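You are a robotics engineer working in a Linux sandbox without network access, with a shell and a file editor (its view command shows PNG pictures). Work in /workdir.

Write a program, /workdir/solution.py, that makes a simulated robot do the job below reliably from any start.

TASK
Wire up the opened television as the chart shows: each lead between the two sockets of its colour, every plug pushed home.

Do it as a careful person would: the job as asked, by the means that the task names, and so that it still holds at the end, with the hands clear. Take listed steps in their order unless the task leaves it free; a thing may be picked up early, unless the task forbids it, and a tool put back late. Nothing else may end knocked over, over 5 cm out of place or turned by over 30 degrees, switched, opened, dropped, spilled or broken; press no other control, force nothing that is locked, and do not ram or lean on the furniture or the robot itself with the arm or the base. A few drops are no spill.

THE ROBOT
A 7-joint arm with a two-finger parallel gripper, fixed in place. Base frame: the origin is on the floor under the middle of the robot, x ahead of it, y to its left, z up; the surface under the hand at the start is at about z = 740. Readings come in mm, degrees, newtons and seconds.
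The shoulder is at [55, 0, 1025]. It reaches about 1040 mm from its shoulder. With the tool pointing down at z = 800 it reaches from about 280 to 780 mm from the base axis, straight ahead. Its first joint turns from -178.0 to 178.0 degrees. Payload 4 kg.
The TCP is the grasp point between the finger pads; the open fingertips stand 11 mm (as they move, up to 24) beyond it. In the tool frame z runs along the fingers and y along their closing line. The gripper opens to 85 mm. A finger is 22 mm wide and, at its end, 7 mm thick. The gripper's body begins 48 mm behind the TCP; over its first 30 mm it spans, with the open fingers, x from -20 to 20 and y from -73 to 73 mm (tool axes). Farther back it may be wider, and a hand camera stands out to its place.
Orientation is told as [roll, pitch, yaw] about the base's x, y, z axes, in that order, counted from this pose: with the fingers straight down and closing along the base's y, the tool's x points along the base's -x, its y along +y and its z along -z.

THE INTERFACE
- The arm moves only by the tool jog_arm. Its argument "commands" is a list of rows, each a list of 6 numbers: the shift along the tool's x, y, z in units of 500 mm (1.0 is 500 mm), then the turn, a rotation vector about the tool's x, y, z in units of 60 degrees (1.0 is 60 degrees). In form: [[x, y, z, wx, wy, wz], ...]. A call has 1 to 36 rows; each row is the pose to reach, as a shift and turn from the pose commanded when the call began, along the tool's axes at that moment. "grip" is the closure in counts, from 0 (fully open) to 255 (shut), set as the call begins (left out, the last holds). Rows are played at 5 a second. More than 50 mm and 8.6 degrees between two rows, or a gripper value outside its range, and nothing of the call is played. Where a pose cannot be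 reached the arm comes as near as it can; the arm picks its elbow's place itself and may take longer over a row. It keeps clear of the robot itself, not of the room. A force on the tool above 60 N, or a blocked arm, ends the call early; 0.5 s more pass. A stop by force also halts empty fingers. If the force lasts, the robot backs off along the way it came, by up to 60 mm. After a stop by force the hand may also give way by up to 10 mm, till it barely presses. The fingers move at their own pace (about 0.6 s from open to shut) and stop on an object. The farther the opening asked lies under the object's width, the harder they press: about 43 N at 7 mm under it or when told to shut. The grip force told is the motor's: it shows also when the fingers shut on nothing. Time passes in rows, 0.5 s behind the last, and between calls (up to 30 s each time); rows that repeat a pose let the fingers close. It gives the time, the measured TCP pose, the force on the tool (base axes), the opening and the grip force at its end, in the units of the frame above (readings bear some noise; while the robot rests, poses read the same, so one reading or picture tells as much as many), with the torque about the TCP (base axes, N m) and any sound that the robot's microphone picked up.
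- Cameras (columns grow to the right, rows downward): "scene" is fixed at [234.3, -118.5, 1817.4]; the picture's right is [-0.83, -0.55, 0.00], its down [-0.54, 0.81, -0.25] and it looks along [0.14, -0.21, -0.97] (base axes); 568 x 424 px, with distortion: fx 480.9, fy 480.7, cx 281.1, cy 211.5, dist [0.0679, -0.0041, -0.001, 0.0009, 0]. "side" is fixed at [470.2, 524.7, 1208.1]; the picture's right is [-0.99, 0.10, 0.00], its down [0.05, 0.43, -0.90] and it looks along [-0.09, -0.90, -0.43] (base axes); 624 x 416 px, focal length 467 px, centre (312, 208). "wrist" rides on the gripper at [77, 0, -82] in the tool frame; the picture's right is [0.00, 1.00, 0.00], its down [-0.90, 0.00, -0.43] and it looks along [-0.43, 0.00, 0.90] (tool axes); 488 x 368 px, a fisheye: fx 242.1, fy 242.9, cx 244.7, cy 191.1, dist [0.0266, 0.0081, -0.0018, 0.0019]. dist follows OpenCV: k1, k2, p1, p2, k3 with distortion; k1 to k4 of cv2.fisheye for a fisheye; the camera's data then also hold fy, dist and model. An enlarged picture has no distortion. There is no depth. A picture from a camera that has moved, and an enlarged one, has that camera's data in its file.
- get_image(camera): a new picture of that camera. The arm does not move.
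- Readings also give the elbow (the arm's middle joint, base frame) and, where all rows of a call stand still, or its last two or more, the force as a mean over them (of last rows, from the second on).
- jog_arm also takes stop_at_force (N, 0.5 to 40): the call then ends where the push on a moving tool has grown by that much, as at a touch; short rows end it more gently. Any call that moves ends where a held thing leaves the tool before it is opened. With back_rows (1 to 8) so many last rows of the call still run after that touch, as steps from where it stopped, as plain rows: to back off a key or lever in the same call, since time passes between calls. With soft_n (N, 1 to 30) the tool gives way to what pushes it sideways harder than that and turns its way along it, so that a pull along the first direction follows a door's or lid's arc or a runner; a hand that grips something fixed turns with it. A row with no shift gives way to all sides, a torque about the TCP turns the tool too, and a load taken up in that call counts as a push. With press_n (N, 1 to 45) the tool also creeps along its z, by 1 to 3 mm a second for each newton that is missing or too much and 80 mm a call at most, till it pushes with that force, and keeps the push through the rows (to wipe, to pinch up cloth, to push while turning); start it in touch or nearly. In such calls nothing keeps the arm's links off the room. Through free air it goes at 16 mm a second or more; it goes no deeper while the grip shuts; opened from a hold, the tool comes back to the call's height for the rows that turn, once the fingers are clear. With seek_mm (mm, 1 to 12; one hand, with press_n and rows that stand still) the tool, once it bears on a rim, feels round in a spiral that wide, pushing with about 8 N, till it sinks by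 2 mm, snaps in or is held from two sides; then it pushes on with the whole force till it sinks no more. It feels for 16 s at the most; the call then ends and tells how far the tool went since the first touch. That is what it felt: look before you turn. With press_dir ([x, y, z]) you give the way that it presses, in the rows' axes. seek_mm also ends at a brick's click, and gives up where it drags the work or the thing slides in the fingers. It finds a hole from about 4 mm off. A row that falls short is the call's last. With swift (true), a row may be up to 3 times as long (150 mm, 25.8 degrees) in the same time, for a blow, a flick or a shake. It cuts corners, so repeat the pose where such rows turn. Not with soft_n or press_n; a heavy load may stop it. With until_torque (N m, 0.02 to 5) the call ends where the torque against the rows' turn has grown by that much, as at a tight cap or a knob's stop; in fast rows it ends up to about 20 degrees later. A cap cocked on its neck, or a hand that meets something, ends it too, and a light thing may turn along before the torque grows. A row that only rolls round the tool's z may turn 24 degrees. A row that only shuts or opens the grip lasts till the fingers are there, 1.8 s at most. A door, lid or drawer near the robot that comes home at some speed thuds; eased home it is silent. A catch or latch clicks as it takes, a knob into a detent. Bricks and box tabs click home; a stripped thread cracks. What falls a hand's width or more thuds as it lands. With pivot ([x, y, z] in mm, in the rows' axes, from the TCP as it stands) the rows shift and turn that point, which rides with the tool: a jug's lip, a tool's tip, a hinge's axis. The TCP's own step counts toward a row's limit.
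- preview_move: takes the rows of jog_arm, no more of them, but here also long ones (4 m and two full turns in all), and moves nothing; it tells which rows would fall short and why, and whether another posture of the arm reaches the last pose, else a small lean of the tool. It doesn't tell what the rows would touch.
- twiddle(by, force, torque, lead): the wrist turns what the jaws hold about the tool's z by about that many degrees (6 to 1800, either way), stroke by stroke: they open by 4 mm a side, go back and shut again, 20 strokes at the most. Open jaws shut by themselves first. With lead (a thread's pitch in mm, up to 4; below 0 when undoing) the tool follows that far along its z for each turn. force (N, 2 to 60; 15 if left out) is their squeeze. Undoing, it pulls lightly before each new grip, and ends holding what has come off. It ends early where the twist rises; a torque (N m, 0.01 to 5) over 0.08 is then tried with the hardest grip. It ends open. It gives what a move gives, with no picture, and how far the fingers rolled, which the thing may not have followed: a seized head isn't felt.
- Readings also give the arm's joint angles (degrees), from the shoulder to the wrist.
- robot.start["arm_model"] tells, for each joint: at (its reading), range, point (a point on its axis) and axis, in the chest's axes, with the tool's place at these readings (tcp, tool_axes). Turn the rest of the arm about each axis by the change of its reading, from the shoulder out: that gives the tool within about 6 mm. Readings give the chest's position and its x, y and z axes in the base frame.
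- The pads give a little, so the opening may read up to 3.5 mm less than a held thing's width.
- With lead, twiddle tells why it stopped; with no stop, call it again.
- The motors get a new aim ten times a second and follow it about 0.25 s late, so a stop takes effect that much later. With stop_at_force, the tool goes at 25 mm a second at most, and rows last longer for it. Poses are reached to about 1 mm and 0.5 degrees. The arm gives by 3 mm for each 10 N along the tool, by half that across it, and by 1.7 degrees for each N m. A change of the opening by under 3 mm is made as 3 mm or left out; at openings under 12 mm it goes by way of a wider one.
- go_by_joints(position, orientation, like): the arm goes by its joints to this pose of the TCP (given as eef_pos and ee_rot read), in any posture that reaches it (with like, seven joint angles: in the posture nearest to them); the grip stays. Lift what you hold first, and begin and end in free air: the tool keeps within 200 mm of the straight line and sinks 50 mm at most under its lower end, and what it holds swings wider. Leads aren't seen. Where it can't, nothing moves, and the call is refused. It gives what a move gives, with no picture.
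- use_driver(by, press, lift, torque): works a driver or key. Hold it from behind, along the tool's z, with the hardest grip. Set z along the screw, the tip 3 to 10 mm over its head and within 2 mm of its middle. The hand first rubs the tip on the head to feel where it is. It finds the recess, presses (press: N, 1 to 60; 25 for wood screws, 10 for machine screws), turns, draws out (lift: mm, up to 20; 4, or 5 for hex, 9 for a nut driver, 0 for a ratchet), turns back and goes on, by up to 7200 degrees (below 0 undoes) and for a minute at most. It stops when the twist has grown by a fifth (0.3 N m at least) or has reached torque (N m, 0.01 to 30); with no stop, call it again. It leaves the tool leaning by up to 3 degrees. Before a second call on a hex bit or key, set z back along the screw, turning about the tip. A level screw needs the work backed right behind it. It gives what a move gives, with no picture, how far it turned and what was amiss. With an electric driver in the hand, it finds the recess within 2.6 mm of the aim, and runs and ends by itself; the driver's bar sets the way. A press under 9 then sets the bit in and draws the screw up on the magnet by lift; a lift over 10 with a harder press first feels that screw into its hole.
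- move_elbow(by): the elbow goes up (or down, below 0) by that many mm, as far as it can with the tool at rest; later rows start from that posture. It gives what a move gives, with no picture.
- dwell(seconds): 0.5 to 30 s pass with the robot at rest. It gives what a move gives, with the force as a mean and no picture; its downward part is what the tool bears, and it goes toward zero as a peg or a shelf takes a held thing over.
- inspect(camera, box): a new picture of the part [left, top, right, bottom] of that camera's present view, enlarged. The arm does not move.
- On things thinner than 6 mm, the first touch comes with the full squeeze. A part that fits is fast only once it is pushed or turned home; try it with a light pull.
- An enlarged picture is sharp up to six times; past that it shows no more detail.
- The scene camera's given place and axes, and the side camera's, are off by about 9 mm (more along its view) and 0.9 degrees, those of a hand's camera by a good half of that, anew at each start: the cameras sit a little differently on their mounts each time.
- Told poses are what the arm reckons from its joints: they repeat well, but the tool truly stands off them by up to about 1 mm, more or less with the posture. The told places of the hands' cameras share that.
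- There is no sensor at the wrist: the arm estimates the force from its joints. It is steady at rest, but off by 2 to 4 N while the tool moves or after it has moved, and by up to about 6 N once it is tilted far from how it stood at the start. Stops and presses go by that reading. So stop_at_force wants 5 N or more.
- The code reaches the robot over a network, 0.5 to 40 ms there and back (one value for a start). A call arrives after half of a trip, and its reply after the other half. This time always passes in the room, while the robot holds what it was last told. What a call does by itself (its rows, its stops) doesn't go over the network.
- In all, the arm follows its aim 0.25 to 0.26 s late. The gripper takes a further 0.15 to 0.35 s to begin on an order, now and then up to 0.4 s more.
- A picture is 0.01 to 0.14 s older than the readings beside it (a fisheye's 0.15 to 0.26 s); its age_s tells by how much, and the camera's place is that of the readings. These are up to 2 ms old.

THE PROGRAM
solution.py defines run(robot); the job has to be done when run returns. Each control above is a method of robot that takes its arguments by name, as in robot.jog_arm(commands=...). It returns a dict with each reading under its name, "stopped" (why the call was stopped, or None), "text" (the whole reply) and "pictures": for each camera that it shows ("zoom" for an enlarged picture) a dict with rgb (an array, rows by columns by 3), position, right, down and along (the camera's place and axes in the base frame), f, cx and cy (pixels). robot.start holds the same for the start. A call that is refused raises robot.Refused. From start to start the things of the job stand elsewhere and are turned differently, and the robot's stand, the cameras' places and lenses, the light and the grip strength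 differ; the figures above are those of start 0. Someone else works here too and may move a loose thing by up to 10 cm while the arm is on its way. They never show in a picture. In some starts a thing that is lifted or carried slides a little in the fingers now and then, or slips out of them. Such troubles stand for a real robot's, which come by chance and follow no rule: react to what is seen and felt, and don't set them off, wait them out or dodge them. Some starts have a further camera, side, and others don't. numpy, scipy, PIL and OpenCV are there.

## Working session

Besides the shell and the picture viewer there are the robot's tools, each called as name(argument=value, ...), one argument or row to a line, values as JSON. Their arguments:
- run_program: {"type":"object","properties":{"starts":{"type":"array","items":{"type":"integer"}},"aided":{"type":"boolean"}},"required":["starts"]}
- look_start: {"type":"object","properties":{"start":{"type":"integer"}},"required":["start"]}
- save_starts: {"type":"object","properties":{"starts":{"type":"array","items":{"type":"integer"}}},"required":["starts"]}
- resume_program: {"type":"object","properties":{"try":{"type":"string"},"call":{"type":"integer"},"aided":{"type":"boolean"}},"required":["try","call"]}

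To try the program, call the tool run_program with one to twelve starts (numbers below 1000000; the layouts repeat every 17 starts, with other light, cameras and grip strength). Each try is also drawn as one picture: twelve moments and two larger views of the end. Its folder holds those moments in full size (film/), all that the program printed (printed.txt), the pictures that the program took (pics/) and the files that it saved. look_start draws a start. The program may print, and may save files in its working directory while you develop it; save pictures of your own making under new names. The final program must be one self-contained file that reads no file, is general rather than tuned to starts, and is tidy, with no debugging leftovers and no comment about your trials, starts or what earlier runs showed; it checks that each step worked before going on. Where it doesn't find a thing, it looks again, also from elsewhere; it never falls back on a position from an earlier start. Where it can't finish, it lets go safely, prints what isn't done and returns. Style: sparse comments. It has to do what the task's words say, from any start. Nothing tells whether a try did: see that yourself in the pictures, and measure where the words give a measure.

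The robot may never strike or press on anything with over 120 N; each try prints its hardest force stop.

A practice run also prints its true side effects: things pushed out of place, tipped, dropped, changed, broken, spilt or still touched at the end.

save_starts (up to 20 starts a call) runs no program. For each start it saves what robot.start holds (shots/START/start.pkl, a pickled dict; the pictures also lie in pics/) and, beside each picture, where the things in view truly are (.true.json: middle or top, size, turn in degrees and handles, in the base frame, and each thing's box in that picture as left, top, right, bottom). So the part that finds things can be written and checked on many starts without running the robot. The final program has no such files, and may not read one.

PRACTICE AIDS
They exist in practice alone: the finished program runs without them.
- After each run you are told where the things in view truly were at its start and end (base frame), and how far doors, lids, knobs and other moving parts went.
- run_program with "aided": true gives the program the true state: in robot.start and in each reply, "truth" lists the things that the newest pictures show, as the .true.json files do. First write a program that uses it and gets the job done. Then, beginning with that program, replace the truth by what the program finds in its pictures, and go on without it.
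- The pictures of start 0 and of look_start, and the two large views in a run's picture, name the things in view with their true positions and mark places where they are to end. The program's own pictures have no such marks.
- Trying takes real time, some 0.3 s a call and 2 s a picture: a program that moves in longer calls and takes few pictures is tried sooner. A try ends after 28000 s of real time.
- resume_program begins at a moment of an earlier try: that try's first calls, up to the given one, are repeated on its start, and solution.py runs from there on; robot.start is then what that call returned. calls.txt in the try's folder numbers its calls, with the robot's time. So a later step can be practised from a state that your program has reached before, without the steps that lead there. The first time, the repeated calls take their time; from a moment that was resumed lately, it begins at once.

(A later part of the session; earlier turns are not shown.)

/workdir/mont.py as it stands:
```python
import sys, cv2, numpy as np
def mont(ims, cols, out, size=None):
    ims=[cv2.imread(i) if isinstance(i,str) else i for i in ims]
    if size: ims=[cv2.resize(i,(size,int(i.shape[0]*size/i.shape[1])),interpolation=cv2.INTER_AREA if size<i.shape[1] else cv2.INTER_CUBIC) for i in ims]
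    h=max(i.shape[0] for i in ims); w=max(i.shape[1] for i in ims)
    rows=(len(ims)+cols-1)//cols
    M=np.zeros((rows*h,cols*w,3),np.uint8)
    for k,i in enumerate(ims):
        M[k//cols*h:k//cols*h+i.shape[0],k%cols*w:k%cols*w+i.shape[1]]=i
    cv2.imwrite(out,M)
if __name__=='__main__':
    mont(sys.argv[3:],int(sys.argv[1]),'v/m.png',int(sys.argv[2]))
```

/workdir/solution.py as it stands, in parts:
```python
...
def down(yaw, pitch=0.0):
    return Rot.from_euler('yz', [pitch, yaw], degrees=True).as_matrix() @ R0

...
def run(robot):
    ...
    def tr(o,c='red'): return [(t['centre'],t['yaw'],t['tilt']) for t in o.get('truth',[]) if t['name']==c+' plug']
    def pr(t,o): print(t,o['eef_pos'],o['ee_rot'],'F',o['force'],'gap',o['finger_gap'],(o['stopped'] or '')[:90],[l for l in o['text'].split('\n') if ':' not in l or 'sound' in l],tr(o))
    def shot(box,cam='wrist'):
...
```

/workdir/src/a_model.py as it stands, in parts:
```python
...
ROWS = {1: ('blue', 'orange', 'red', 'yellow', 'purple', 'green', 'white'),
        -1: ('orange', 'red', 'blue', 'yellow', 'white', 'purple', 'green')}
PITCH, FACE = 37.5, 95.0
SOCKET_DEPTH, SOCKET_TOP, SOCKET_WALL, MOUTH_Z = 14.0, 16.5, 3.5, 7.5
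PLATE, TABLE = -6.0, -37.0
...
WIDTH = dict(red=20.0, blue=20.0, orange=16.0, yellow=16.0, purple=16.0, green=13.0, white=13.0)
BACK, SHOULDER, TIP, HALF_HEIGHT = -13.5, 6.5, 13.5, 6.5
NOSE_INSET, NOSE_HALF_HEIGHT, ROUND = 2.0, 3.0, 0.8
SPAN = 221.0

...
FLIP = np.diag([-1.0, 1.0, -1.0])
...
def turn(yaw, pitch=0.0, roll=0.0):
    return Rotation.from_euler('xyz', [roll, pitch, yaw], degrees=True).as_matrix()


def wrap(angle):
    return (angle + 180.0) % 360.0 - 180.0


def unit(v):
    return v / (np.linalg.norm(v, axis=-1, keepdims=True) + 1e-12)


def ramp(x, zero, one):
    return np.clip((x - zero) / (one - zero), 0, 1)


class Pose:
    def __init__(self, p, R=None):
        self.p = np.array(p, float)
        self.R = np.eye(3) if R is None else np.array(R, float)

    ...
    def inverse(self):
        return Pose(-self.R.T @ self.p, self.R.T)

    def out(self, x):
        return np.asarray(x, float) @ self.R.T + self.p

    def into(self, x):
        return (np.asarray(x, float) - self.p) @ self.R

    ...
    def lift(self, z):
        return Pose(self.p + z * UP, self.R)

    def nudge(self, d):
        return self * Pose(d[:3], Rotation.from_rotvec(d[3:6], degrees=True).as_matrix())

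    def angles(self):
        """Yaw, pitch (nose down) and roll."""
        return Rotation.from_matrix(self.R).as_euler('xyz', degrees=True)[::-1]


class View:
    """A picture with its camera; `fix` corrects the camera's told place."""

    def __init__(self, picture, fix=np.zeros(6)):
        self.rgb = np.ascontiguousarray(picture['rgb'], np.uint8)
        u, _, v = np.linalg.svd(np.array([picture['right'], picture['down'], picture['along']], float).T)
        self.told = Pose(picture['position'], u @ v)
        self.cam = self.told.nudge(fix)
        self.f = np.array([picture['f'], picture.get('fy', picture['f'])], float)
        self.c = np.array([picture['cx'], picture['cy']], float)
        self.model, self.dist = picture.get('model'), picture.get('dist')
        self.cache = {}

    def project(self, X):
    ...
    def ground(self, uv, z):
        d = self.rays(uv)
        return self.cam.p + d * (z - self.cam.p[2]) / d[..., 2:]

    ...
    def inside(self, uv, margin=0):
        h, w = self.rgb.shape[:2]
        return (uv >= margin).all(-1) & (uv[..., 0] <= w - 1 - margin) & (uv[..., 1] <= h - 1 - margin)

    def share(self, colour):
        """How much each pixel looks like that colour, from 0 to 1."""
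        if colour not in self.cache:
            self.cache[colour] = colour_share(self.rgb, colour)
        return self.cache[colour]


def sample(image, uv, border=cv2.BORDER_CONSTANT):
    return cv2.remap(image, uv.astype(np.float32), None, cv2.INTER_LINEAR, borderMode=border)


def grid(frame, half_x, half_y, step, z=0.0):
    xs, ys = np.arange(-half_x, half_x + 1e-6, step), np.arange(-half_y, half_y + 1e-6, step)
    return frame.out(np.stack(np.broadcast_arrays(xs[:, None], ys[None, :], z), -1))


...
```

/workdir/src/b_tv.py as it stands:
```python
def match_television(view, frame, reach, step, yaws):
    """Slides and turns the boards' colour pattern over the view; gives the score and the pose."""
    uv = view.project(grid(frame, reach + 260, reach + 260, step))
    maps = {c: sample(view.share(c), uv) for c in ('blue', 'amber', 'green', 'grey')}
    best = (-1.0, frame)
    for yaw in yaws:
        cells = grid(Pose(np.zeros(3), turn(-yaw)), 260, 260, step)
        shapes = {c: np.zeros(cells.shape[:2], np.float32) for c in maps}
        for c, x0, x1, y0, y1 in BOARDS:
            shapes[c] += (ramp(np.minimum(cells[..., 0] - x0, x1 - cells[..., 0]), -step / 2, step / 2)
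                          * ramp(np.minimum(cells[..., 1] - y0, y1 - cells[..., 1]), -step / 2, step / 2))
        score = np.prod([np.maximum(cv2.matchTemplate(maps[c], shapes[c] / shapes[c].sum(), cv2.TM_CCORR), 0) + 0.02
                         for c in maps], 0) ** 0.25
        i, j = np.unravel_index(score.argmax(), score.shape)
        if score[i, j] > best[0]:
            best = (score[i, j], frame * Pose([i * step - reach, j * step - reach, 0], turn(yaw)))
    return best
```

View /workdir/v/m.png

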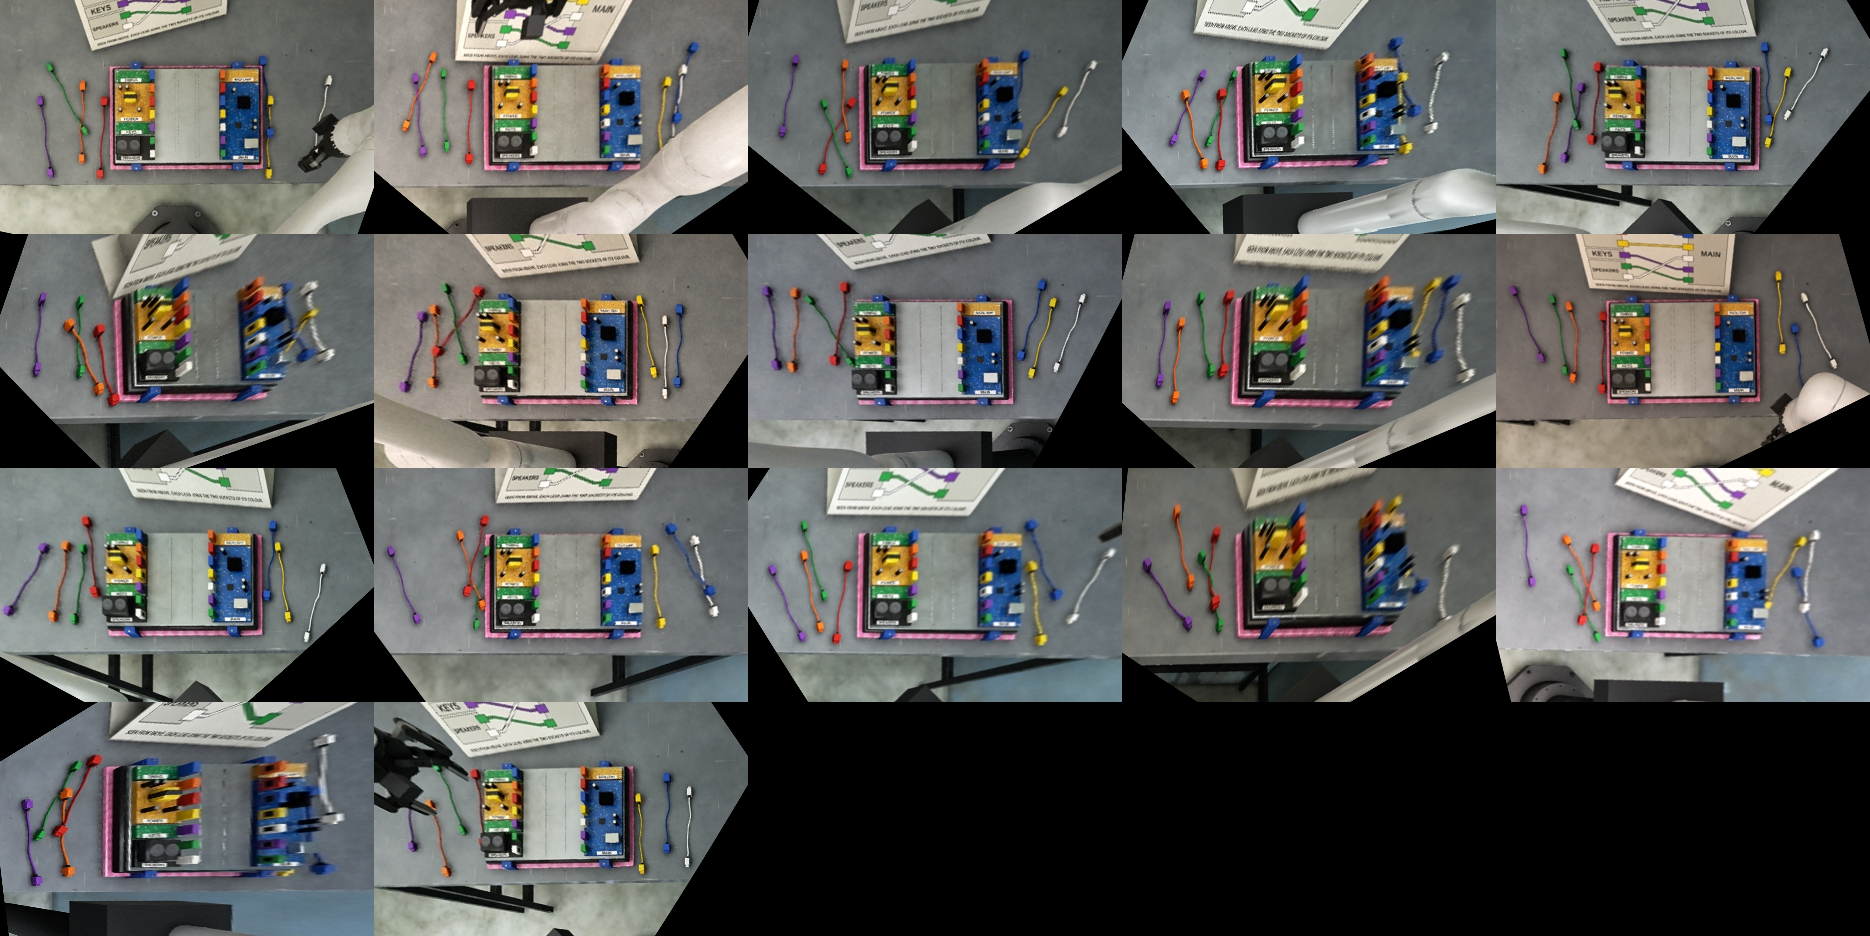

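```bash
cd /workdir; cat >> src/b_tv.py <<'EOF'
def calibrate(pictures, tv):
    """Finds the hand camera's mounting error and the boards' height from print seen in several pictures."""
    sift, step, spots = cv2.SIFT_create(contrastThreshold=0.02), 0.5, []
    for picture in pictures:
        view = View(picture)
        uv = view.project(grid(tv, 150, 230, step)).astype(np.float32)
        flat = cv2.cvtColor(sample(view.rgb, uv), cv2.COLOR_RGB2GRAY)
        keys, codes = sift.detectAndCompute(flat, view.inside(uv, 6).astype(np.uint8))
        if len(keys) > 10:
            at = np.array([k.pt for k in keys], np.float32)
            spots.append((picture, at * step, sample(uv, at[None])[0], codes))
    pairs = []
    for i, a in enumerate(spots):
        for j, b in enumerate(spots[:i]):
            good = np.array([(m.queryIdx, m.trainIdx) for m, n in cv2.BFMatcher().knnMatch(a[3], b[3], k=2)
                             if m.distance < 0.75 * n.distance
                             and np.linalg.norm(a[1][m.queryIdx] - b[1][m.trainIdx]) < 40])
            if len(good) > 8:
                good = good[::1 + len(good) // 120]
                pairs.append((i, j, a[2][good[:, 0]], b[2][good[:, 1]]))
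    if len(pairs) < 5:
        return None

    def misfit(x):
        views = [View(s[0], x[:6]) for s in spots]
        gaps = [(views[i].ground(a, x[6]) - views[j].ground(b, x[6]))[:, :2].ravel() for i, j, a, b in pairs]
        return np.concatenate(gaps + [x[:3] / 20, x[3:6] / 2])

    x = np.r_[np.zeros(6), tv.p[2]]
    for loss, scale in (('soft_l1', 1.0), ('cauchy', 0.4)):
        fit = least_squares(misfit, x, loss=loss, f_scale=scale)
        x = fit.x
    return (x[:6], x[6]) if np.median(np.abs(fit.fun)) < 0.8 else None


def socket_pose(side, colour):
    """Pose of a plug that is home, in the television's frame."""
    return Pose([(3 - ROWS[side].index(colour)) * PITCH, side * (FACE - SHOULDER), MOUTH_Z], turn(90 * side))


SOCKETS = [(side, colour) for side in ROWS for colour in ROWS[side]]


EOF
cat > src/c_fit.py <<'EOF'
def blocked(eye, X, low, high):
    """Which points a box hides from the eye."""
    with np.errstate(divide='ignore', invalid='ignore'):
        a, b = (np.asarray(low) - X) / (eye - X), (np.asarray(high) - X) / (eye - X)
    enter, leave = np.minimum(a, b).max(-1), np.maximum(a, b).min(-1)
    return (enter < leave) & (leave > 0) & (enter < 1)


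OUTLINE, CREASE, DARK = 0, 1, 2


def box_edges(eye, low, high, radius, spacing):
    """Rows of (point, outward direction across the edge, kind) on a rounded box's visible edges."""
    low, high, rows = np.add(low, radius), np.subtract(high, radius), []
    axes = np.eye(3)
    for k in range(3):
        i, j = (k + 1) % 3, (k + 2) % 3
        length = high[k] - low[k]
        count = max(2, int(length / spacing))
        for si in (-1, 1):
            for sj in (-1, 1):
                X = np.empty((count, 3))
                X[:, k] = low[k] + length * (np.arange(count) + 0.5) / count
                X[:, i], X[:, j] = (high if si > 0 else low)[i], (high if sj > 0 else low)[j]
                sight = unit(eye - X[count // 2])
                facing = si * sight[i], sj * sight[j]
                if max(facing) <= 0 or 0 < min(facing) < 0.08:
                    continue
                corner = unit(si * axes[i] + sj * axes[j])
                across = unit(sight[i] * axes[j] - sight[j] * axes[i])
                across = across * np.sign(across @ corner)
                crease = min(facing) > 0
                rows.append(np.c_[X + radius * (corner if crease else across),
                                  np.tile(np.r_[axes[k], across, CREASE if crease else OUTLINE], (count, 1))])
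    return np.vstack(rows)


def relief_edges(eye):
    """The black cone where the cord leaves a plug."""
    sight = unit(eye - [BACK, 0, 0])
    across, rows = unit(np.cross([1.0, 0, 0], sight)), []
    for side in (-1, 1):
        base, end = np.array([BACK, 0, 0]) + side * RELIEF[0] * across, \
            np.array([BACK - RELIEF[2], 0, 0]) + side * RELIEF[1] * across
        rows += [np.r_[base + t * (end - base), unit(end - base), side * across, DARK] for t in (0.3, 0.55, 0.8)]
    if sight[0] < -0.15:
        near = unit(sight * [0, 1, 1])
        for a in np.radians(np.linspace(-50, 50, 7)):
            radial = np.cos(a) * near + np.sin(a) * across
            rows.append(np.r_[[BACK, 0, 0] + RELIEF[0] * radial, np.cross([1.0, 0, 0], radial), radial, DARK])
    return np.array(rows)


def plug_edges(eye, colour, seated=False):
    half = WIDTH[colour] / 2
    body = np.array([[BACK, -half, -HALF_HEIGHT], [SHOULDER, half, HALF_HEIGHT]])
    nose = np.array([[SHOULDER, NOSE_INSET - half, -NOSE_HALF_HEIGHT], [TIP, half - NOSE_INSET, NOSE_HALF_HEIGHT]])
    cord = np.array([[BACK - 12, -RELIEF[0], -RELIEF[0]], [BACK - 0.1, RELIEF[0], RELIEF[0]]])
    E = box_edges(eye, *body, ROUND, 1.3)
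    behind = E[:, :3] - 30 * unit(eye - E[:, :3])
    E = E[~blocked(eye, behind, *cord)]
    behind = E[:, :3] - 30 * unit(eye - E[:, :3])
    E[blocked(eye, behind, *nose), 9] = CREASE
    parts = [E[~blocked(eye, E[:, :3], *nose)], relief_edges(eye)]
    if not seated:
        E = box_edges(eye, *nose, 0.3, 1.3)
        E = E[E[:, 0] > SHOULDER + 0.5]
        parts.append(E[~blocked(eye, E[:, :3] - 30 * unit(eye - E[:, :3]), *(body + [[0.3], [-0.3]]))])
    return np.vstack([parts[0]] + [E[~blocked(eye, E[:, :3], *(body + [[0.3], [-0.3]]))] for E in parts[1:]])


def mouth_edges(colour):
    """The dark opening of a socket, in the frame of its plug."""
    half, rows = WIDTH[colour] / 2 - MOUTH[0], []
    for s in (-1, 1):
        rows += [[SHOULDER, y, s * MOUTH[1], 0, 1, 0, 0, 0, s, DARK] for y in np.linspace(-half, half, 10)[1:-1]]
        rows += [[SHOULDER, s * half, z, 0, 0, 1, 0, s, 0, DARK] for z in np.linspace(-MOUTH[1], MOUTH[1], 6)[1:-1]]
    return np.array(rows, float)


def moved(pose, E):
    return np.c_[pose.out(E[:, :3]), E[:, 3:6] @ pose.R.T, E[:, 6:9] @ pose.R.T, E[:, 9]]


def edge_offsets(view, E, colour, reach):
    """Searches across each edge point; gives the normals, the offsets (px) and the edges' strengths."""
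    if 'tones' not in view.cache:
        smooth = cv2.GaussianBlur(view.rgb.astype(np.float32), (0, 0), 0.8)
        view.cache['tones'] = np.log(smooth + 14)
    uv = view.project(E[:, :3])
    along = unit(view.project(E[:, :3] + 0.1 * E[:, 3:6]) - uv)
    normal = along[:, ::-1] * [1, -1]
    normal *= np.where(((view.project(E[:, :3] + 0.1 * E[:, 6:9]) - uv) * normal).sum(1) < 0, -1, 1)[:, None]
    reach = max(2, int(round(reach * view.scale(E[0, :3]))))
    steps = np.arange(-reach - 2, reach + 3)
    line = uv[:, None] + steps[None, :, None] * normal[:, None]
    tones = sum(sample(view.cache['tones'], line + t * along[:, None], cv2.BORDER_REPLICATE) for t in (-1.2, 1.2)) / 2
    slope = (tones[:, 2:] - tones[:, :-2]) / 2
    strength = np.linalg.norm(slope, axis=-1)
    kind = E[:, 9:]
    darkness = ramp(sample(view.cache['tones'], line - 2 * normal[:, None]).max(-1)[:, 1:-1], 4.9, 4.2)
    strength = np.where(kind == DARK, np.maximum(slope.max(-1), 0) * 1.7 * darkness, strength)
    if colour:
        within = sample(view.share(colour), line - 2.5 * normal[:, None])[:, 1:-1]
        beyond = sample(view.share(colour), line + 2.5 * normal[:, None])[:, 1:-1]
        strength = strength * np.where(kind == OUTLINE, (0.15 + 0.85 * within) * (1 - 0.4 * beyond),
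                                       np.where(kind == CREASE, 0.15 + 0.85 * np.minimum(within, beyond), 1))
    peak = (strength[:, 1:-1] >= strength[:, 2:]) & (strength[:, 1:-1] >= strength[:, :-2])
    k = (peak * np.sqrt(strength[:, 1:-1]) * np.exp(-0.6 * (steps[2:-2] / reach) ** 2)).argmax(1) + 1
    a, b, c = (strength[np.arange(len(k)), k + d] for d in (-1, 0, 1))
    offset = steps[k + 1] + np.clip((a - c) / (2 * (a - 2 * b + c) - 1e-9), -0.5, 0.5)
    return normal, offset, b * peak.any(1) * view.inside(uv, 3)


def settle(views, pose, edges, colour, reaches, slack):
    """Moves a model until its edges lie on those in the views; gives the pose and the share that do."""
    prior, hold, agreement = pose, np.diag(1 / np.square(slack)), 0.0
    for reach in reaches:
        J, misses, weights, kinds = [], [], [], []
        for view in views:
            E = edges(view, pose)
            E = E[view.inside(view.project(pose.out(E[:, :3])), 3)]
            if not len(E):
                continue
            normal, offset, strength = edge_offsets(view, moved(pose, E), colour, reach)
            X = pose.out(E[:, :3])
            uv, scale = view.project(X), view.scale(X[0])
            pull = np.stack([((view.project(X + 0.01 * axis) - uv) * normal).sum(1) for axis in pose.R.T], 1)
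            pull /= 0.01 * scale
            J.append(np.c_[pull, np.radians(np.cross(E[:, :3], pull))])
            misses.append(offset / scale)
            weights.append(ramp(strength, 0.008, 0.06))
            kinds.append(np.where(E[:, 9] == CREASE, 0.4, 1.0))
        if not J:
            return pose, 0.0
        J, misses, weights, kinds = np.vstack(J), *map(np.concatenate, (misses, weights, kinds))
        drift = prior.inverse() * pose
        drift = np.r_[drift.p @ drift.R, Rotation.from_matrix(drift.R).as_rotvec(degrees=True)]
        step = np.zeros(6)
        for width in (0.8, 0.5, 0.3, 0.3):
            w = 4 * kinds * weights / (1 + ((misses - J @ step) / max(width * reach, 0.2)) ** 2) ** 2
            step = np.linalg.solve(J.T * w @ J + hold, J.T * w @ misses - hold @ drift)
        pose = pose.nudge(step)
        agreement = (kinds * weights * np.exp(-((misses - J @ step) / 0.45) ** 2)).sum() / max(kinds.sum(), 20)
    return pose, agreement


def fit_mouths(views, tv):
    E = np.vstack([moved(socket_pose(*s), mouth_edges(s[1])) for s in SOCKETS])

    def edges(view, pose):
        sight = unit(pose.into(view.cam.p) - E[:, :3])
        seen = E[sight[:, 1] * np.sign(E[:, 1]) < -0.3]
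        return seen[~view.hidden(pose.out(seen[:, :3]))]

    return settle(views, tv, edges, None, (3, 3, 2, 1.5, 1, 0.7), (5, 5, 1, 0.05, 0.05, 2))


def fit_plug(views, pose, colour, reaches=(3, 2.5, 1.8, 1.2, 0.8, 0.6), slack=(8, 8, 8, 25, 25, 25), seated=False):
    def edges(view, at):
        E = plug_edges(at.into(view.cam.p), colour, seated)
        return E[~view.hidden(at.out(E[:, :3]))]

    return settle(views, pose, edges, colour, reaches, slack)


EOF
python3 - <<'EOF'
s=open('/workdir/src/a_model.py').read()
s=s.replace("SPAN = 221.0","RELIEF = (3.8, 2.7, 5.0)\nMOUTH = (1.3, 3.4)\nSPAN = 221.0\n\n# Tool frame.\nFINGERTIP, FINGER_HALF_WIDTH, FINGER_THICKNESS = 24.0, 11.0, 7.0")
s=s.replace("def __init__(self, picture, fix=np.zeros(6)):","def __init__(self, picture, fix=np.zeros(6), hand=None, gap=85.0):")
s=s.replace("        self.cache = {}\n","        self.hand, self.gap, self.cache = hand, gap, {}\n")
s=s.replace("    def share(self, colour):",'''    def hidden(self, X):
        """Which points the fingers may hide."""
        if self.hand is None:
            return np.zeros(X.shape[:-1], bool)
        eye, X = self.hand.into(self.cam.p), self.hand.into(X)
        tip, inner = np.interp(self.gap, (15, 35, 52, 85), (FINGERTIP, 23, 21, 12)), self.gap / 2 + 0.8
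        eye = np.where(X[..., 1:2] < 0, eye * [1, -1, 1], eye)
        X = np.concatenate([X[..., :1], np.abs(X[..., 1:2]), X[..., 2:]], -1)
        return (blocked(eye, X, (-12, inner, tip - 40), (12, inner + 9, tip + 1))
                | blocked(eye, X, (-16, inner + 3, tip - 90), (16, inner + 45, tip - 17)))

    def share(self, colour):''')
open('/workdir/src/a_model.py','w').write(s)
EOF
cat > lib.py <<'EOF'
import glob, pickle, time, json, sys
exec(''.join(open(f).read() for f in sorted(glob.glob('/workdir/src/[a-e]_*.py'))))
from mont import mont
np.set_printoptions(precision=2,suppress=True,linewidth=150)
def overlay(v,E,z=2,half=None):
    uv=v.project(E[:,:3]); im=v.rgb[...,::-1]
    if half:
        c=np.round(uv.mean(0)).astype(int); half=int(half*v.scale(E[0,:3])); z=180/half
        M=np.array([[z,0,-(c[0]-half)*z],[0,z,-(c[1]-half)*z]]); im=cv2.warpAffine(im,M,(360,360),flags=cv2.INTER_CUBIC); q=uv*z+M[:,2]
    else:
        im=cv2.resize(im,None,fx=z,fy=z,interpolation=cv2.INTER_CUBIC); q=(uv+0.5)*z-0.5
    for p,k in zip(q,E[:,9]): cv2.circle(im,tuple(np.round(p*16).astype(int)),14,[(0,255,0),(255,255,0),(255,0,255)][int(k)],-1,cv2.LINE_AA,4)
    return im
def load(run): return pickle.load(open(glob.glob(f'/workdir/runs/{run}*/log.pkl')[0],'rb'))
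def hand_of(pose): return Pose(pose[0],Rotation.from_euler('xyz',pose[1],degrees=True).as_matrix()@FLIP)
EOF
cat > t1.py <<'EOF'
from lib import *
L=load('004'); P=[z['pictures']['zoom'] for z in L]
tv=Pose([400,6,777]); t=time.time()
fix,z=calibrate([P[k] for k in (0,2,7,9,1,8)],tv); print(fix,z,time.time()-t)
fix,z=calibrate(P[:16],tv); print(fix,z,time.time()-t); np.save('h3.npy',fix)
V=[View(p,fix,hand_of(l['pose']),85) for p,l in zip(P,L)]
tv.p[2]=z
sc,tv=match_television(V[7],tv,16,1,np.arange(-2,2.1,0.5)); print(sc,tv.p,tv.angles(),time.time()-t)
tv,q=fit_mouths([V[k] for k in (2,3,4,5,9,10,11,12)],tv); print(tv.p,tv.angles(),q,time.time()-t)
for s in SOCKETS:
    vs=[V[k] for k in ((3,4,5) if s[0]>0 else (10,11,12))]
    S=tv*socket_pose(*s); E=mouth_edges(s[1])
    T,q=settle(vs,S,lambda v,p:E,None,(1.5,1,.7),(.01,3,3,.01,.01,.01)); print(s,S.into(T.p),'%.2f'%q)
ims=[]
T,q=fit_plug([V[16]],Pose([252,288,746.5],turn(176)),'red'); print(T.p,T.angles(),q)
ims.append(overlay(V[16],moved(T,plug_edges(T.into(V[16].cam.p),'red')),half=22))
L=load('009')
for k in (0,1,2):
    v=View(L[k]['pictures']['zoom'],fix,hand_of(L[k]['pose']),31 if k==0 else 19.9)
    T0=v.hand*Pose([-6.5,0,19],FLIP); t=time.time()
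    T,q=fit_plug([v],T0,'red'); G=v.hand.inverse()*T; print(T.p,T.angles(),G.p,Pose(G.p,FLIP@G.R).angles(),q,time.time()-t)
    E=moved(T,plug_edges(T.into(v.cam.p),'red')); E=E[~v.hidden(E[:,:3])]
    if k==2: E=np.vstack([E,moved(tv*socket_pose(-1,'red'),mouth_edges('red'))])
    ims.append(overlay(v,E,half=22))
mont(ims,4,'v/m.png',480)
EOF
python3 t1.py
```

```text
[-3.11  2.01  4.53  0.13 -0.69  0.84] 776.9555086383333 1.89703369140625
[-4.6   1.87 -6.23  0.1  -0.46  0.29] 777.1282740011342 4.835228681564331
0.62447435 [400.     2.   777.13] [0. 0. 0.] 5.129489421844482
[399.73   0.7  779.21] [-0.03  0.01  0.  ] 0.47849599118019653 5.171801328659058
(1, 'blue') [ 0.    0.54 -0.08] 0.45
(1, 'orange') [-0.   -0.98 -0.16] 0.65
(1, 'red') [-0.   -0.11 -0.07] 0.53
(1, 'yellow') [ 0.    0.02 -0.03] 0.52
(1, 'purple') [0.   0.1  0.14] 0.45
(1, 'green') [-0.    0.34  0.21] 0.42
(1, 'white') [-0.    2.15 -0.04] 0.48
(-1, 'orange') [0.   0.76 0.09] 0.91
(-1, 'red') [0.   0.4  0.18] 0.80
(-1, 'blue') [-0.    0.46 -0.12] 0.78
(-1, 'yellow') [ 0.    0.42 -0.04] 0.84
(-1, 'white') [ 0.   -0.05  0.06] 0.77
(-1, 'purple') [ 0.   -0.11  0.09] 0.71
(-1, 'green') [ 0.   -0.98  0.5 ] 0.87
[252.1  287.19 745.49] [176.12   6.11   1.38] 0.9377189248275929
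[ 440.65 -132.46  792.96] [-90.    10.63   1.69] [-7.46 -0.51 19.35] [0.1  0.83 1.78] 0.8866924039601928 0.019292831420898438
[ 441.42 -134.72  788.35] [-90.37   6.33   0.03] [-10.46   0.27  23.41] [-0.27 -3.47  0.18] 0.8206251744076365 0.01924872398376465
[474.22 -74.94 783.46] [-94.02  -5.96   2.03] [-9.7  -0.51 20.46] [-4.22 -5.86  2.03] 0.703323671433535 0.019637346267700195
```

View /workdir/v/m.png

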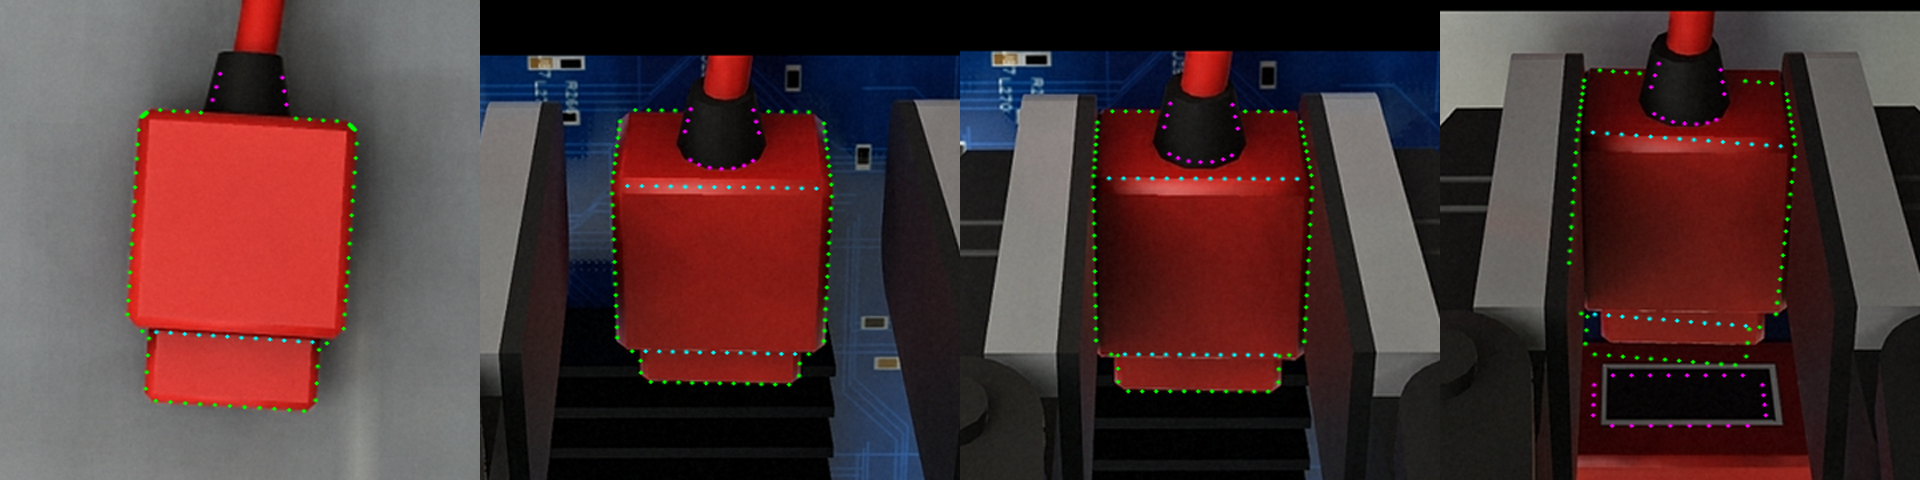

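```bash
cd /workdir; python3 - <<'EOF'
s=open('/workdir/src/a_model.py').read()
s=s.replace("PITCH, FACE = 37.5, 95.0","PITCH, FACE = 38.0, 95.0")
s=s.replace("# Tool frame.\nFINGERTIP, FINGER_HALF_WIDTH, FINGER_THICKNESS = 24.0, 11.0, 7.0","""# Hand frame: at the TCP, z up the fingers, x away from the camera; a held plug has the same axes.
FINGERTIP, FINGER_HALF_WIDTH, FINGER_THICKNESS = 24.0, 11.0, 7.0
CAMERA = np.array([-77.0, 0.0, 82.0])""")
s=s.replace("""        return (blocked(eye, X, (-12, inner, tip - 40), (12, inner + 9, tip + 1))
                | blocked(eye, X, (-16, inner + 3, tip - 90), (16, inner + 45, tip - 17)))""","""        return (blocked(eye, X, (-12, inner, -tip - 1), (12, inner + 9, 40 - tip))
                | blocked(eye, X, (-16, inner + 3, 17 - tip), (16, inner + 45, 90 - tip)))""")
open('/workdir/src/a_model.py','w').write(s)
s=open('/workdir/lib.py').read()
s=s.replace(".as_matrix()@FLIP)",".as_matrix())")
open('/workdir/lib.py','w').write(s)
EOF
cat > src/e_arm.py <<'EOF'
class Trouble(Exception):
    pass


class Arm:
    """Moves the hand without winding up the wrist, and takes pictures with it."""

    def __init__(self, robot):
        self.robot, self.fix = robot, np.zeros(6)
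        self.read(robot.start)
        self.lens = robot.start['pictures']['wrist']
        self.mount = self.pose.inverse() * View(self.lens).told
        model = robot.start['arm_model']
        point = np.array(model['point']) + robot.start['chest position']
        self.shoulder = np.r_[point[0, :2], point[1, 2]]
        self.upper = np.linalg.norm(np.cross(point[3] - point[1], model['axis'][1]))
        self.lower = np.linalg.norm(np.cross(point[5] - point[3], model['axis'][3]))
        self.wrist = np.linalg.norm(np.subtract(model['point'][5], model['tcp']))

    def read(self, reply):
        roll, pitch, yaw = reply['ee_rot']
        self.pose = Pose(reply['eef_pos'], turn(yaw, pitch, roll))
        self.gap, self.force = reply['finger_gap'], np.array(reply['force'], float)
        self.joints, self.stopped = np.array(reply['joint angles']), reply['stopped']
        return reply

    def bearing(self, p):
        return np.degrees(np.arctan2(*(p - self.shoulder)[1::-1]))

    def twist(self, pose):
        """About what the last joint reads at this pose."""
        return wrap(pose.angles()[0] - self.bearing(pose.out([0, 0, self.wrist])) - 180)

    def spare(self, pose):
        """How much farther the arm could stretch."""
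        return self.upper + self.lower - 8 - np.linalg.norm(pose.out([0, 0, self.wrist]) - self.shoulder)

    def leaned(self, pose):
        """The pose, with the hand leaning outwards as far as its place requires."""
        lean = Rotation.from_rotvec(turn(self.bearing(pose.p)) @ [0, -1, 0], degrees=True).as_matrix()
        for _ in range(45):
            if self.spare(pose) >= 0:
                break
            pose = Pose(pose.p, lean @ pose.R)
        return pose

    def drawn_in(self, pose):
        inward = turn(self.bearing(pose.p)) @ [-5, 0, 0]
        for _ in range(100):
            if self.spare(pose) >= 10:
                break
            pose = Pose(pose.p + inward, pose.R)
        return pose

    def path(self, a, b, speed):
        """Poses from a to b, one for each row; long ways go round the robot's column."""
        ends = []
        for pose in (a, b):
            out, (yaw, pitch, roll) = pose.p - self.shoulder, pose.angles()
            twist = wrap(yaw - self.bearing(pose.p) - 180)
            ends.append([self.bearing(pose.p), np.hypot(*out[:2]), pose.p[2], twist, pitch, roll])
        ends = np.array(ends)
        angle = np.degrees(Rotation.from_matrix(a.R.T @ b.R).magnitude())
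        if angle < 20:
            ends[1, 3] = ends[0, 3] + wrap(ends[1, 3] - ends[0, 3])
        elif abs(ends[0, 3] - self.joints[6]) > 270 and a is self.pose:
            ends[0, 3] += 360 * np.sign(self.joints[6])
        change = ends[1] - ends[0]
        straight = np.linalg.norm(b.p - a.p) < 160
        length = np.linalg.norm(b.p - a.p) if straight else np.linalg.norm(
            [np.radians(change[0]) * ends[:, 1].max(), change[1], change[2]])
        swing = np.linalg.norm([change[0] + change[3], change[4], change[5]])
        count = max(1, int(np.ceil(max(length / speed, swing / min(7.5, 2 + speed / 5)))))
        poses = []
        for t in np.arange(1, count + 1) / count:
            bearing, radius, z, twist, pitch, roll = ends[0] + t * change
            p = np.r_[self.shoulder[:2], z] + turn(bearing) @ [radius, 0, 0]
            poses.append(Pose(a.p + t * (b.p - a.p) if straight else p, turn(bearing + twist + 180, pitch, roll)))
        return poses

    def play(self, poses, **options):
        """Runs through the poses in as few calls as possible; True if nothing stopped the hand."""
        poses = list(poses)
        while poses:
            rows, last = [], self.pose
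            while poses and len(rows) < 36:
                pose, gap = poses[0], last.inverse() * poses[0]
                excess = max(np.linalg.norm(gap.p) / 49, np.degrees(Rotation.from_matrix(gap.R).magnitude()) / 8.4)
                if excess > 1:
                    pose = last.nudge(np.r_[gap.p, Rotation.from_matrix(gap.R).as_rotvec(degrees=True)] / np.ceil(excess))
                step = self.pose.inverse() * pose
                swing = Rotation.from_matrix(step.R).as_rotvec(degrees=True)
                if np.linalg.norm(swing) > 170:
                    break
                rows.append([float(v) for v in np.r_[FLIP @ step.p / 500, FLIP @ swing / 60]])
                last = pose
                if excess <= 1:
                    poses.pop(0)
            self.read(self.robot.jog_arm(commands=rows, **options))
            options.pop('grip', None)
            if self.stopped or not self.near(last, 8, 5):
                return False
        return True

    def near(self, pose, mm, degrees):
        gap = self.pose.inverse() * pose
        return np.linalg.norm(gap.p) < mm and np.degrees(Rotation.from_matrix(gap.R).magnitude()) < degrees

    def move(self, *goals, speed=45, rest=0, opening=None, **options):
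        poses, last = [], self.pose
        for goal in goals:
            poses += [self.leaned(p) for p in self.path(last, goal, speed)]
            last = goal
        if opening is not None:
            options['grip'] = self.counts(opening)
        return self.play(poses + poses[-1:] * rest, **options)

    def travel(self, goal, height, speed=45, **options):
        """Up to at least that height, across and down."""
        goals = [goal]
        if np.linalg.norm((goal.p - self.pose.p)[:2]) > 120 or not self.near(Pose(self.pose.p, goal.R), 1, 25):
            goals = [p.lift(height - p.p[2]) for p in (self.pose, goal) if p.p[2] < height - 5] + goals
        if not self.move(*goals, speed=speed, **options):
            self.move(self.pose.lift(max(height - self.pose.p[2], 20)))
            self.unwind(goal.lift(max(height - goal.p[2], 0)))
            if not self.move(goal, speed=speed, **options):
                raise Trouble('the hand cannot get to %s' % np.round(goal.p))

    def unwind(self, goal):
        """Goes to a pose in free air with the elbow up."""
        goal = self.leaned(goal)
        like = [self.bearing(goal.p), 25, 0, 95, 0, 60, float(np.clip(self.twist(goal), -170, 170))]
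        try:
            self.read(self.robot.go_by_joints(position=goal.p.tolist(), orientation=goal.angles()[::-1].tolist(),
                                              like=[float(v) for v in like]))
        except self.robot.Refused:
            pass

    def hold_still(self, rows, **options):
        return self.read(self.robot.jog_arm(commands=[[0.0] * 6] * rows, **options))

    @staticmethod
    def counts(opening):
        return int(np.clip(round(3 * (85.2 - opening)), 0, 255))

    def grip(self, opening):
        self.hold_still(1, grip=self.counts(opening))

    def look(self, point, radius):
        """An enlarged picture of what lies within that radius of a point."""
        lens = View(self.lens)
        lens.cam = (self.pose * self.mount).nudge(self.fix)
        sight = np.asarray(point, float) - lens.cam.p
        rim = [point + s * radius * unit(axis - sight * (axis @ sight) / (sight @ sight))
               for axis in lens.cam.R.T[:2] for s in (-1, 1)]
        uv, size = lens.project(np.array(rim)), np.array(lens.rgb.shape[1::-1])
        low = np.clip(uv.min(0), 0, size - 30)
        high = np.clip(uv.max(0), low + 30, size)
        reply = self.robot.inspect(camera='wrist', box=[int(v) for v in np.r_[low, high]])
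        self.picture = reply['pictures']['zoom']
        return View(self.picture, self.fix, self.pose, self.gap)


def vantage(point, yaw, distance, slant, pitch=0.0, aside=0.0):
    """A pose of the hand whose camera sees the point from that distance, `slant` degrees off the vertical."""
    R = turn(yaw, pitch)
    sight = turn(yaw, 90 - slant) @ [1, 0, 0]
    return Pose(point - distance * sight - R @ (CAMERA - [0, aside, 0]), R)


EOF
cat > build.sh <<'EOF'
#!/bin/bash
# usage: build.sh [dev main file]
cd /workdir
if [ -n "$1" ]; then cat src/[a-y]_*.py "$1" > solution.py; else cat src/[a-z]_*.py > solution.py; fi
python3 -c "import ast;ast.parse(open('solution.py').read())"
EOF
chmod +x build.sh
cat > dev_log.py <<'EOF'
import pickle
LOG=[]
_look=Arm.look
def look_logged(self, point, radius):
    v=_look(self,point,radius)
    LOG.append(dict(pic=self.picture,pose=(self.pose.p,self.pose.R),gap=self.gap,fix=self.fix.copy(),joints=self.joints,point=np.array(point),tag=TAG[0]))
    return v
TAG=['']
Arm.look=look_logged
def dump(**k): pickle.dump(dict(log=LOG,**k),open('log.pkl','wb'))
EOF
cat dev_log.py > dev1.py; cat >> dev1.py <<'EOF'
def run(robot):
    arm=Arm(robot); print(arm.shoulder,arm.upper,arm.lower,arm.wrist,arm.mount.p)
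    v=View(robot.start['pictures']['scene'])
    sc,tv=match_television(v,Pose([300,0,777]),800,10,np.arange(-180,180,6))
    sc,tv=match_television(v,tv,20,4,np.arange(-6,7,2))
    yaw=tv.angles()[0]
    arm.move(arm.pose.lift(max(0,1080-arm.pose.p[2])))
    arm.unwind(arm.drawn_in(Pose(tv.out([-20,0,290]),turn(yaw+180))))
    arm.hold_still(1)
    v=arm.look(tv.p,230)
    sc,tv=match_television(v,tv,80,4,np.arange(-8,9,1)); print(sc,tv.p,tv.angles())
    yaw=tv.angles()[0]
    pics=[arm.picture]
    for at,rel,dist,slant,pitch,r in (((0,150),180,270,20,0,120),((0,-150),180,270,20,0,120),((0,-130),270,270,20,20,140),((0,-125),270,240,50,-18,130),
                          ((0,-150),180,270,5,15,120),((0,130),90,270,20,20,140),((0,125),90,240,50,-18,130)):
        P=tv.out([*at,0]); arm.travel(arm.drawn_in(vantage(P,yaw+rel,dist,slant,pitch)),900,rest=2); print(arm.pose.p,arm.pose.angles(),arm.joints)
        arm.look(P,r); pics.append(arm.picture)
    fix,z=calibrate(pics,tv); print(fix,z); arm.fix=fix
    for side in (1,-1):
        P=tv.out([30,side*390,TABLE])
        arm.travel(arm.drawn_in(Pose(tv.out([20,side*350,TABLE+310]),turn(yaw+180))),950,rest=2); print(arm.pose.p,arm.pose.angles(),arm.joints)
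        arm.look(P,230)
    dump(tv=(tv.p,tv.R))
EOF
./build.sh dev1.py
```

```text
(no output)
```

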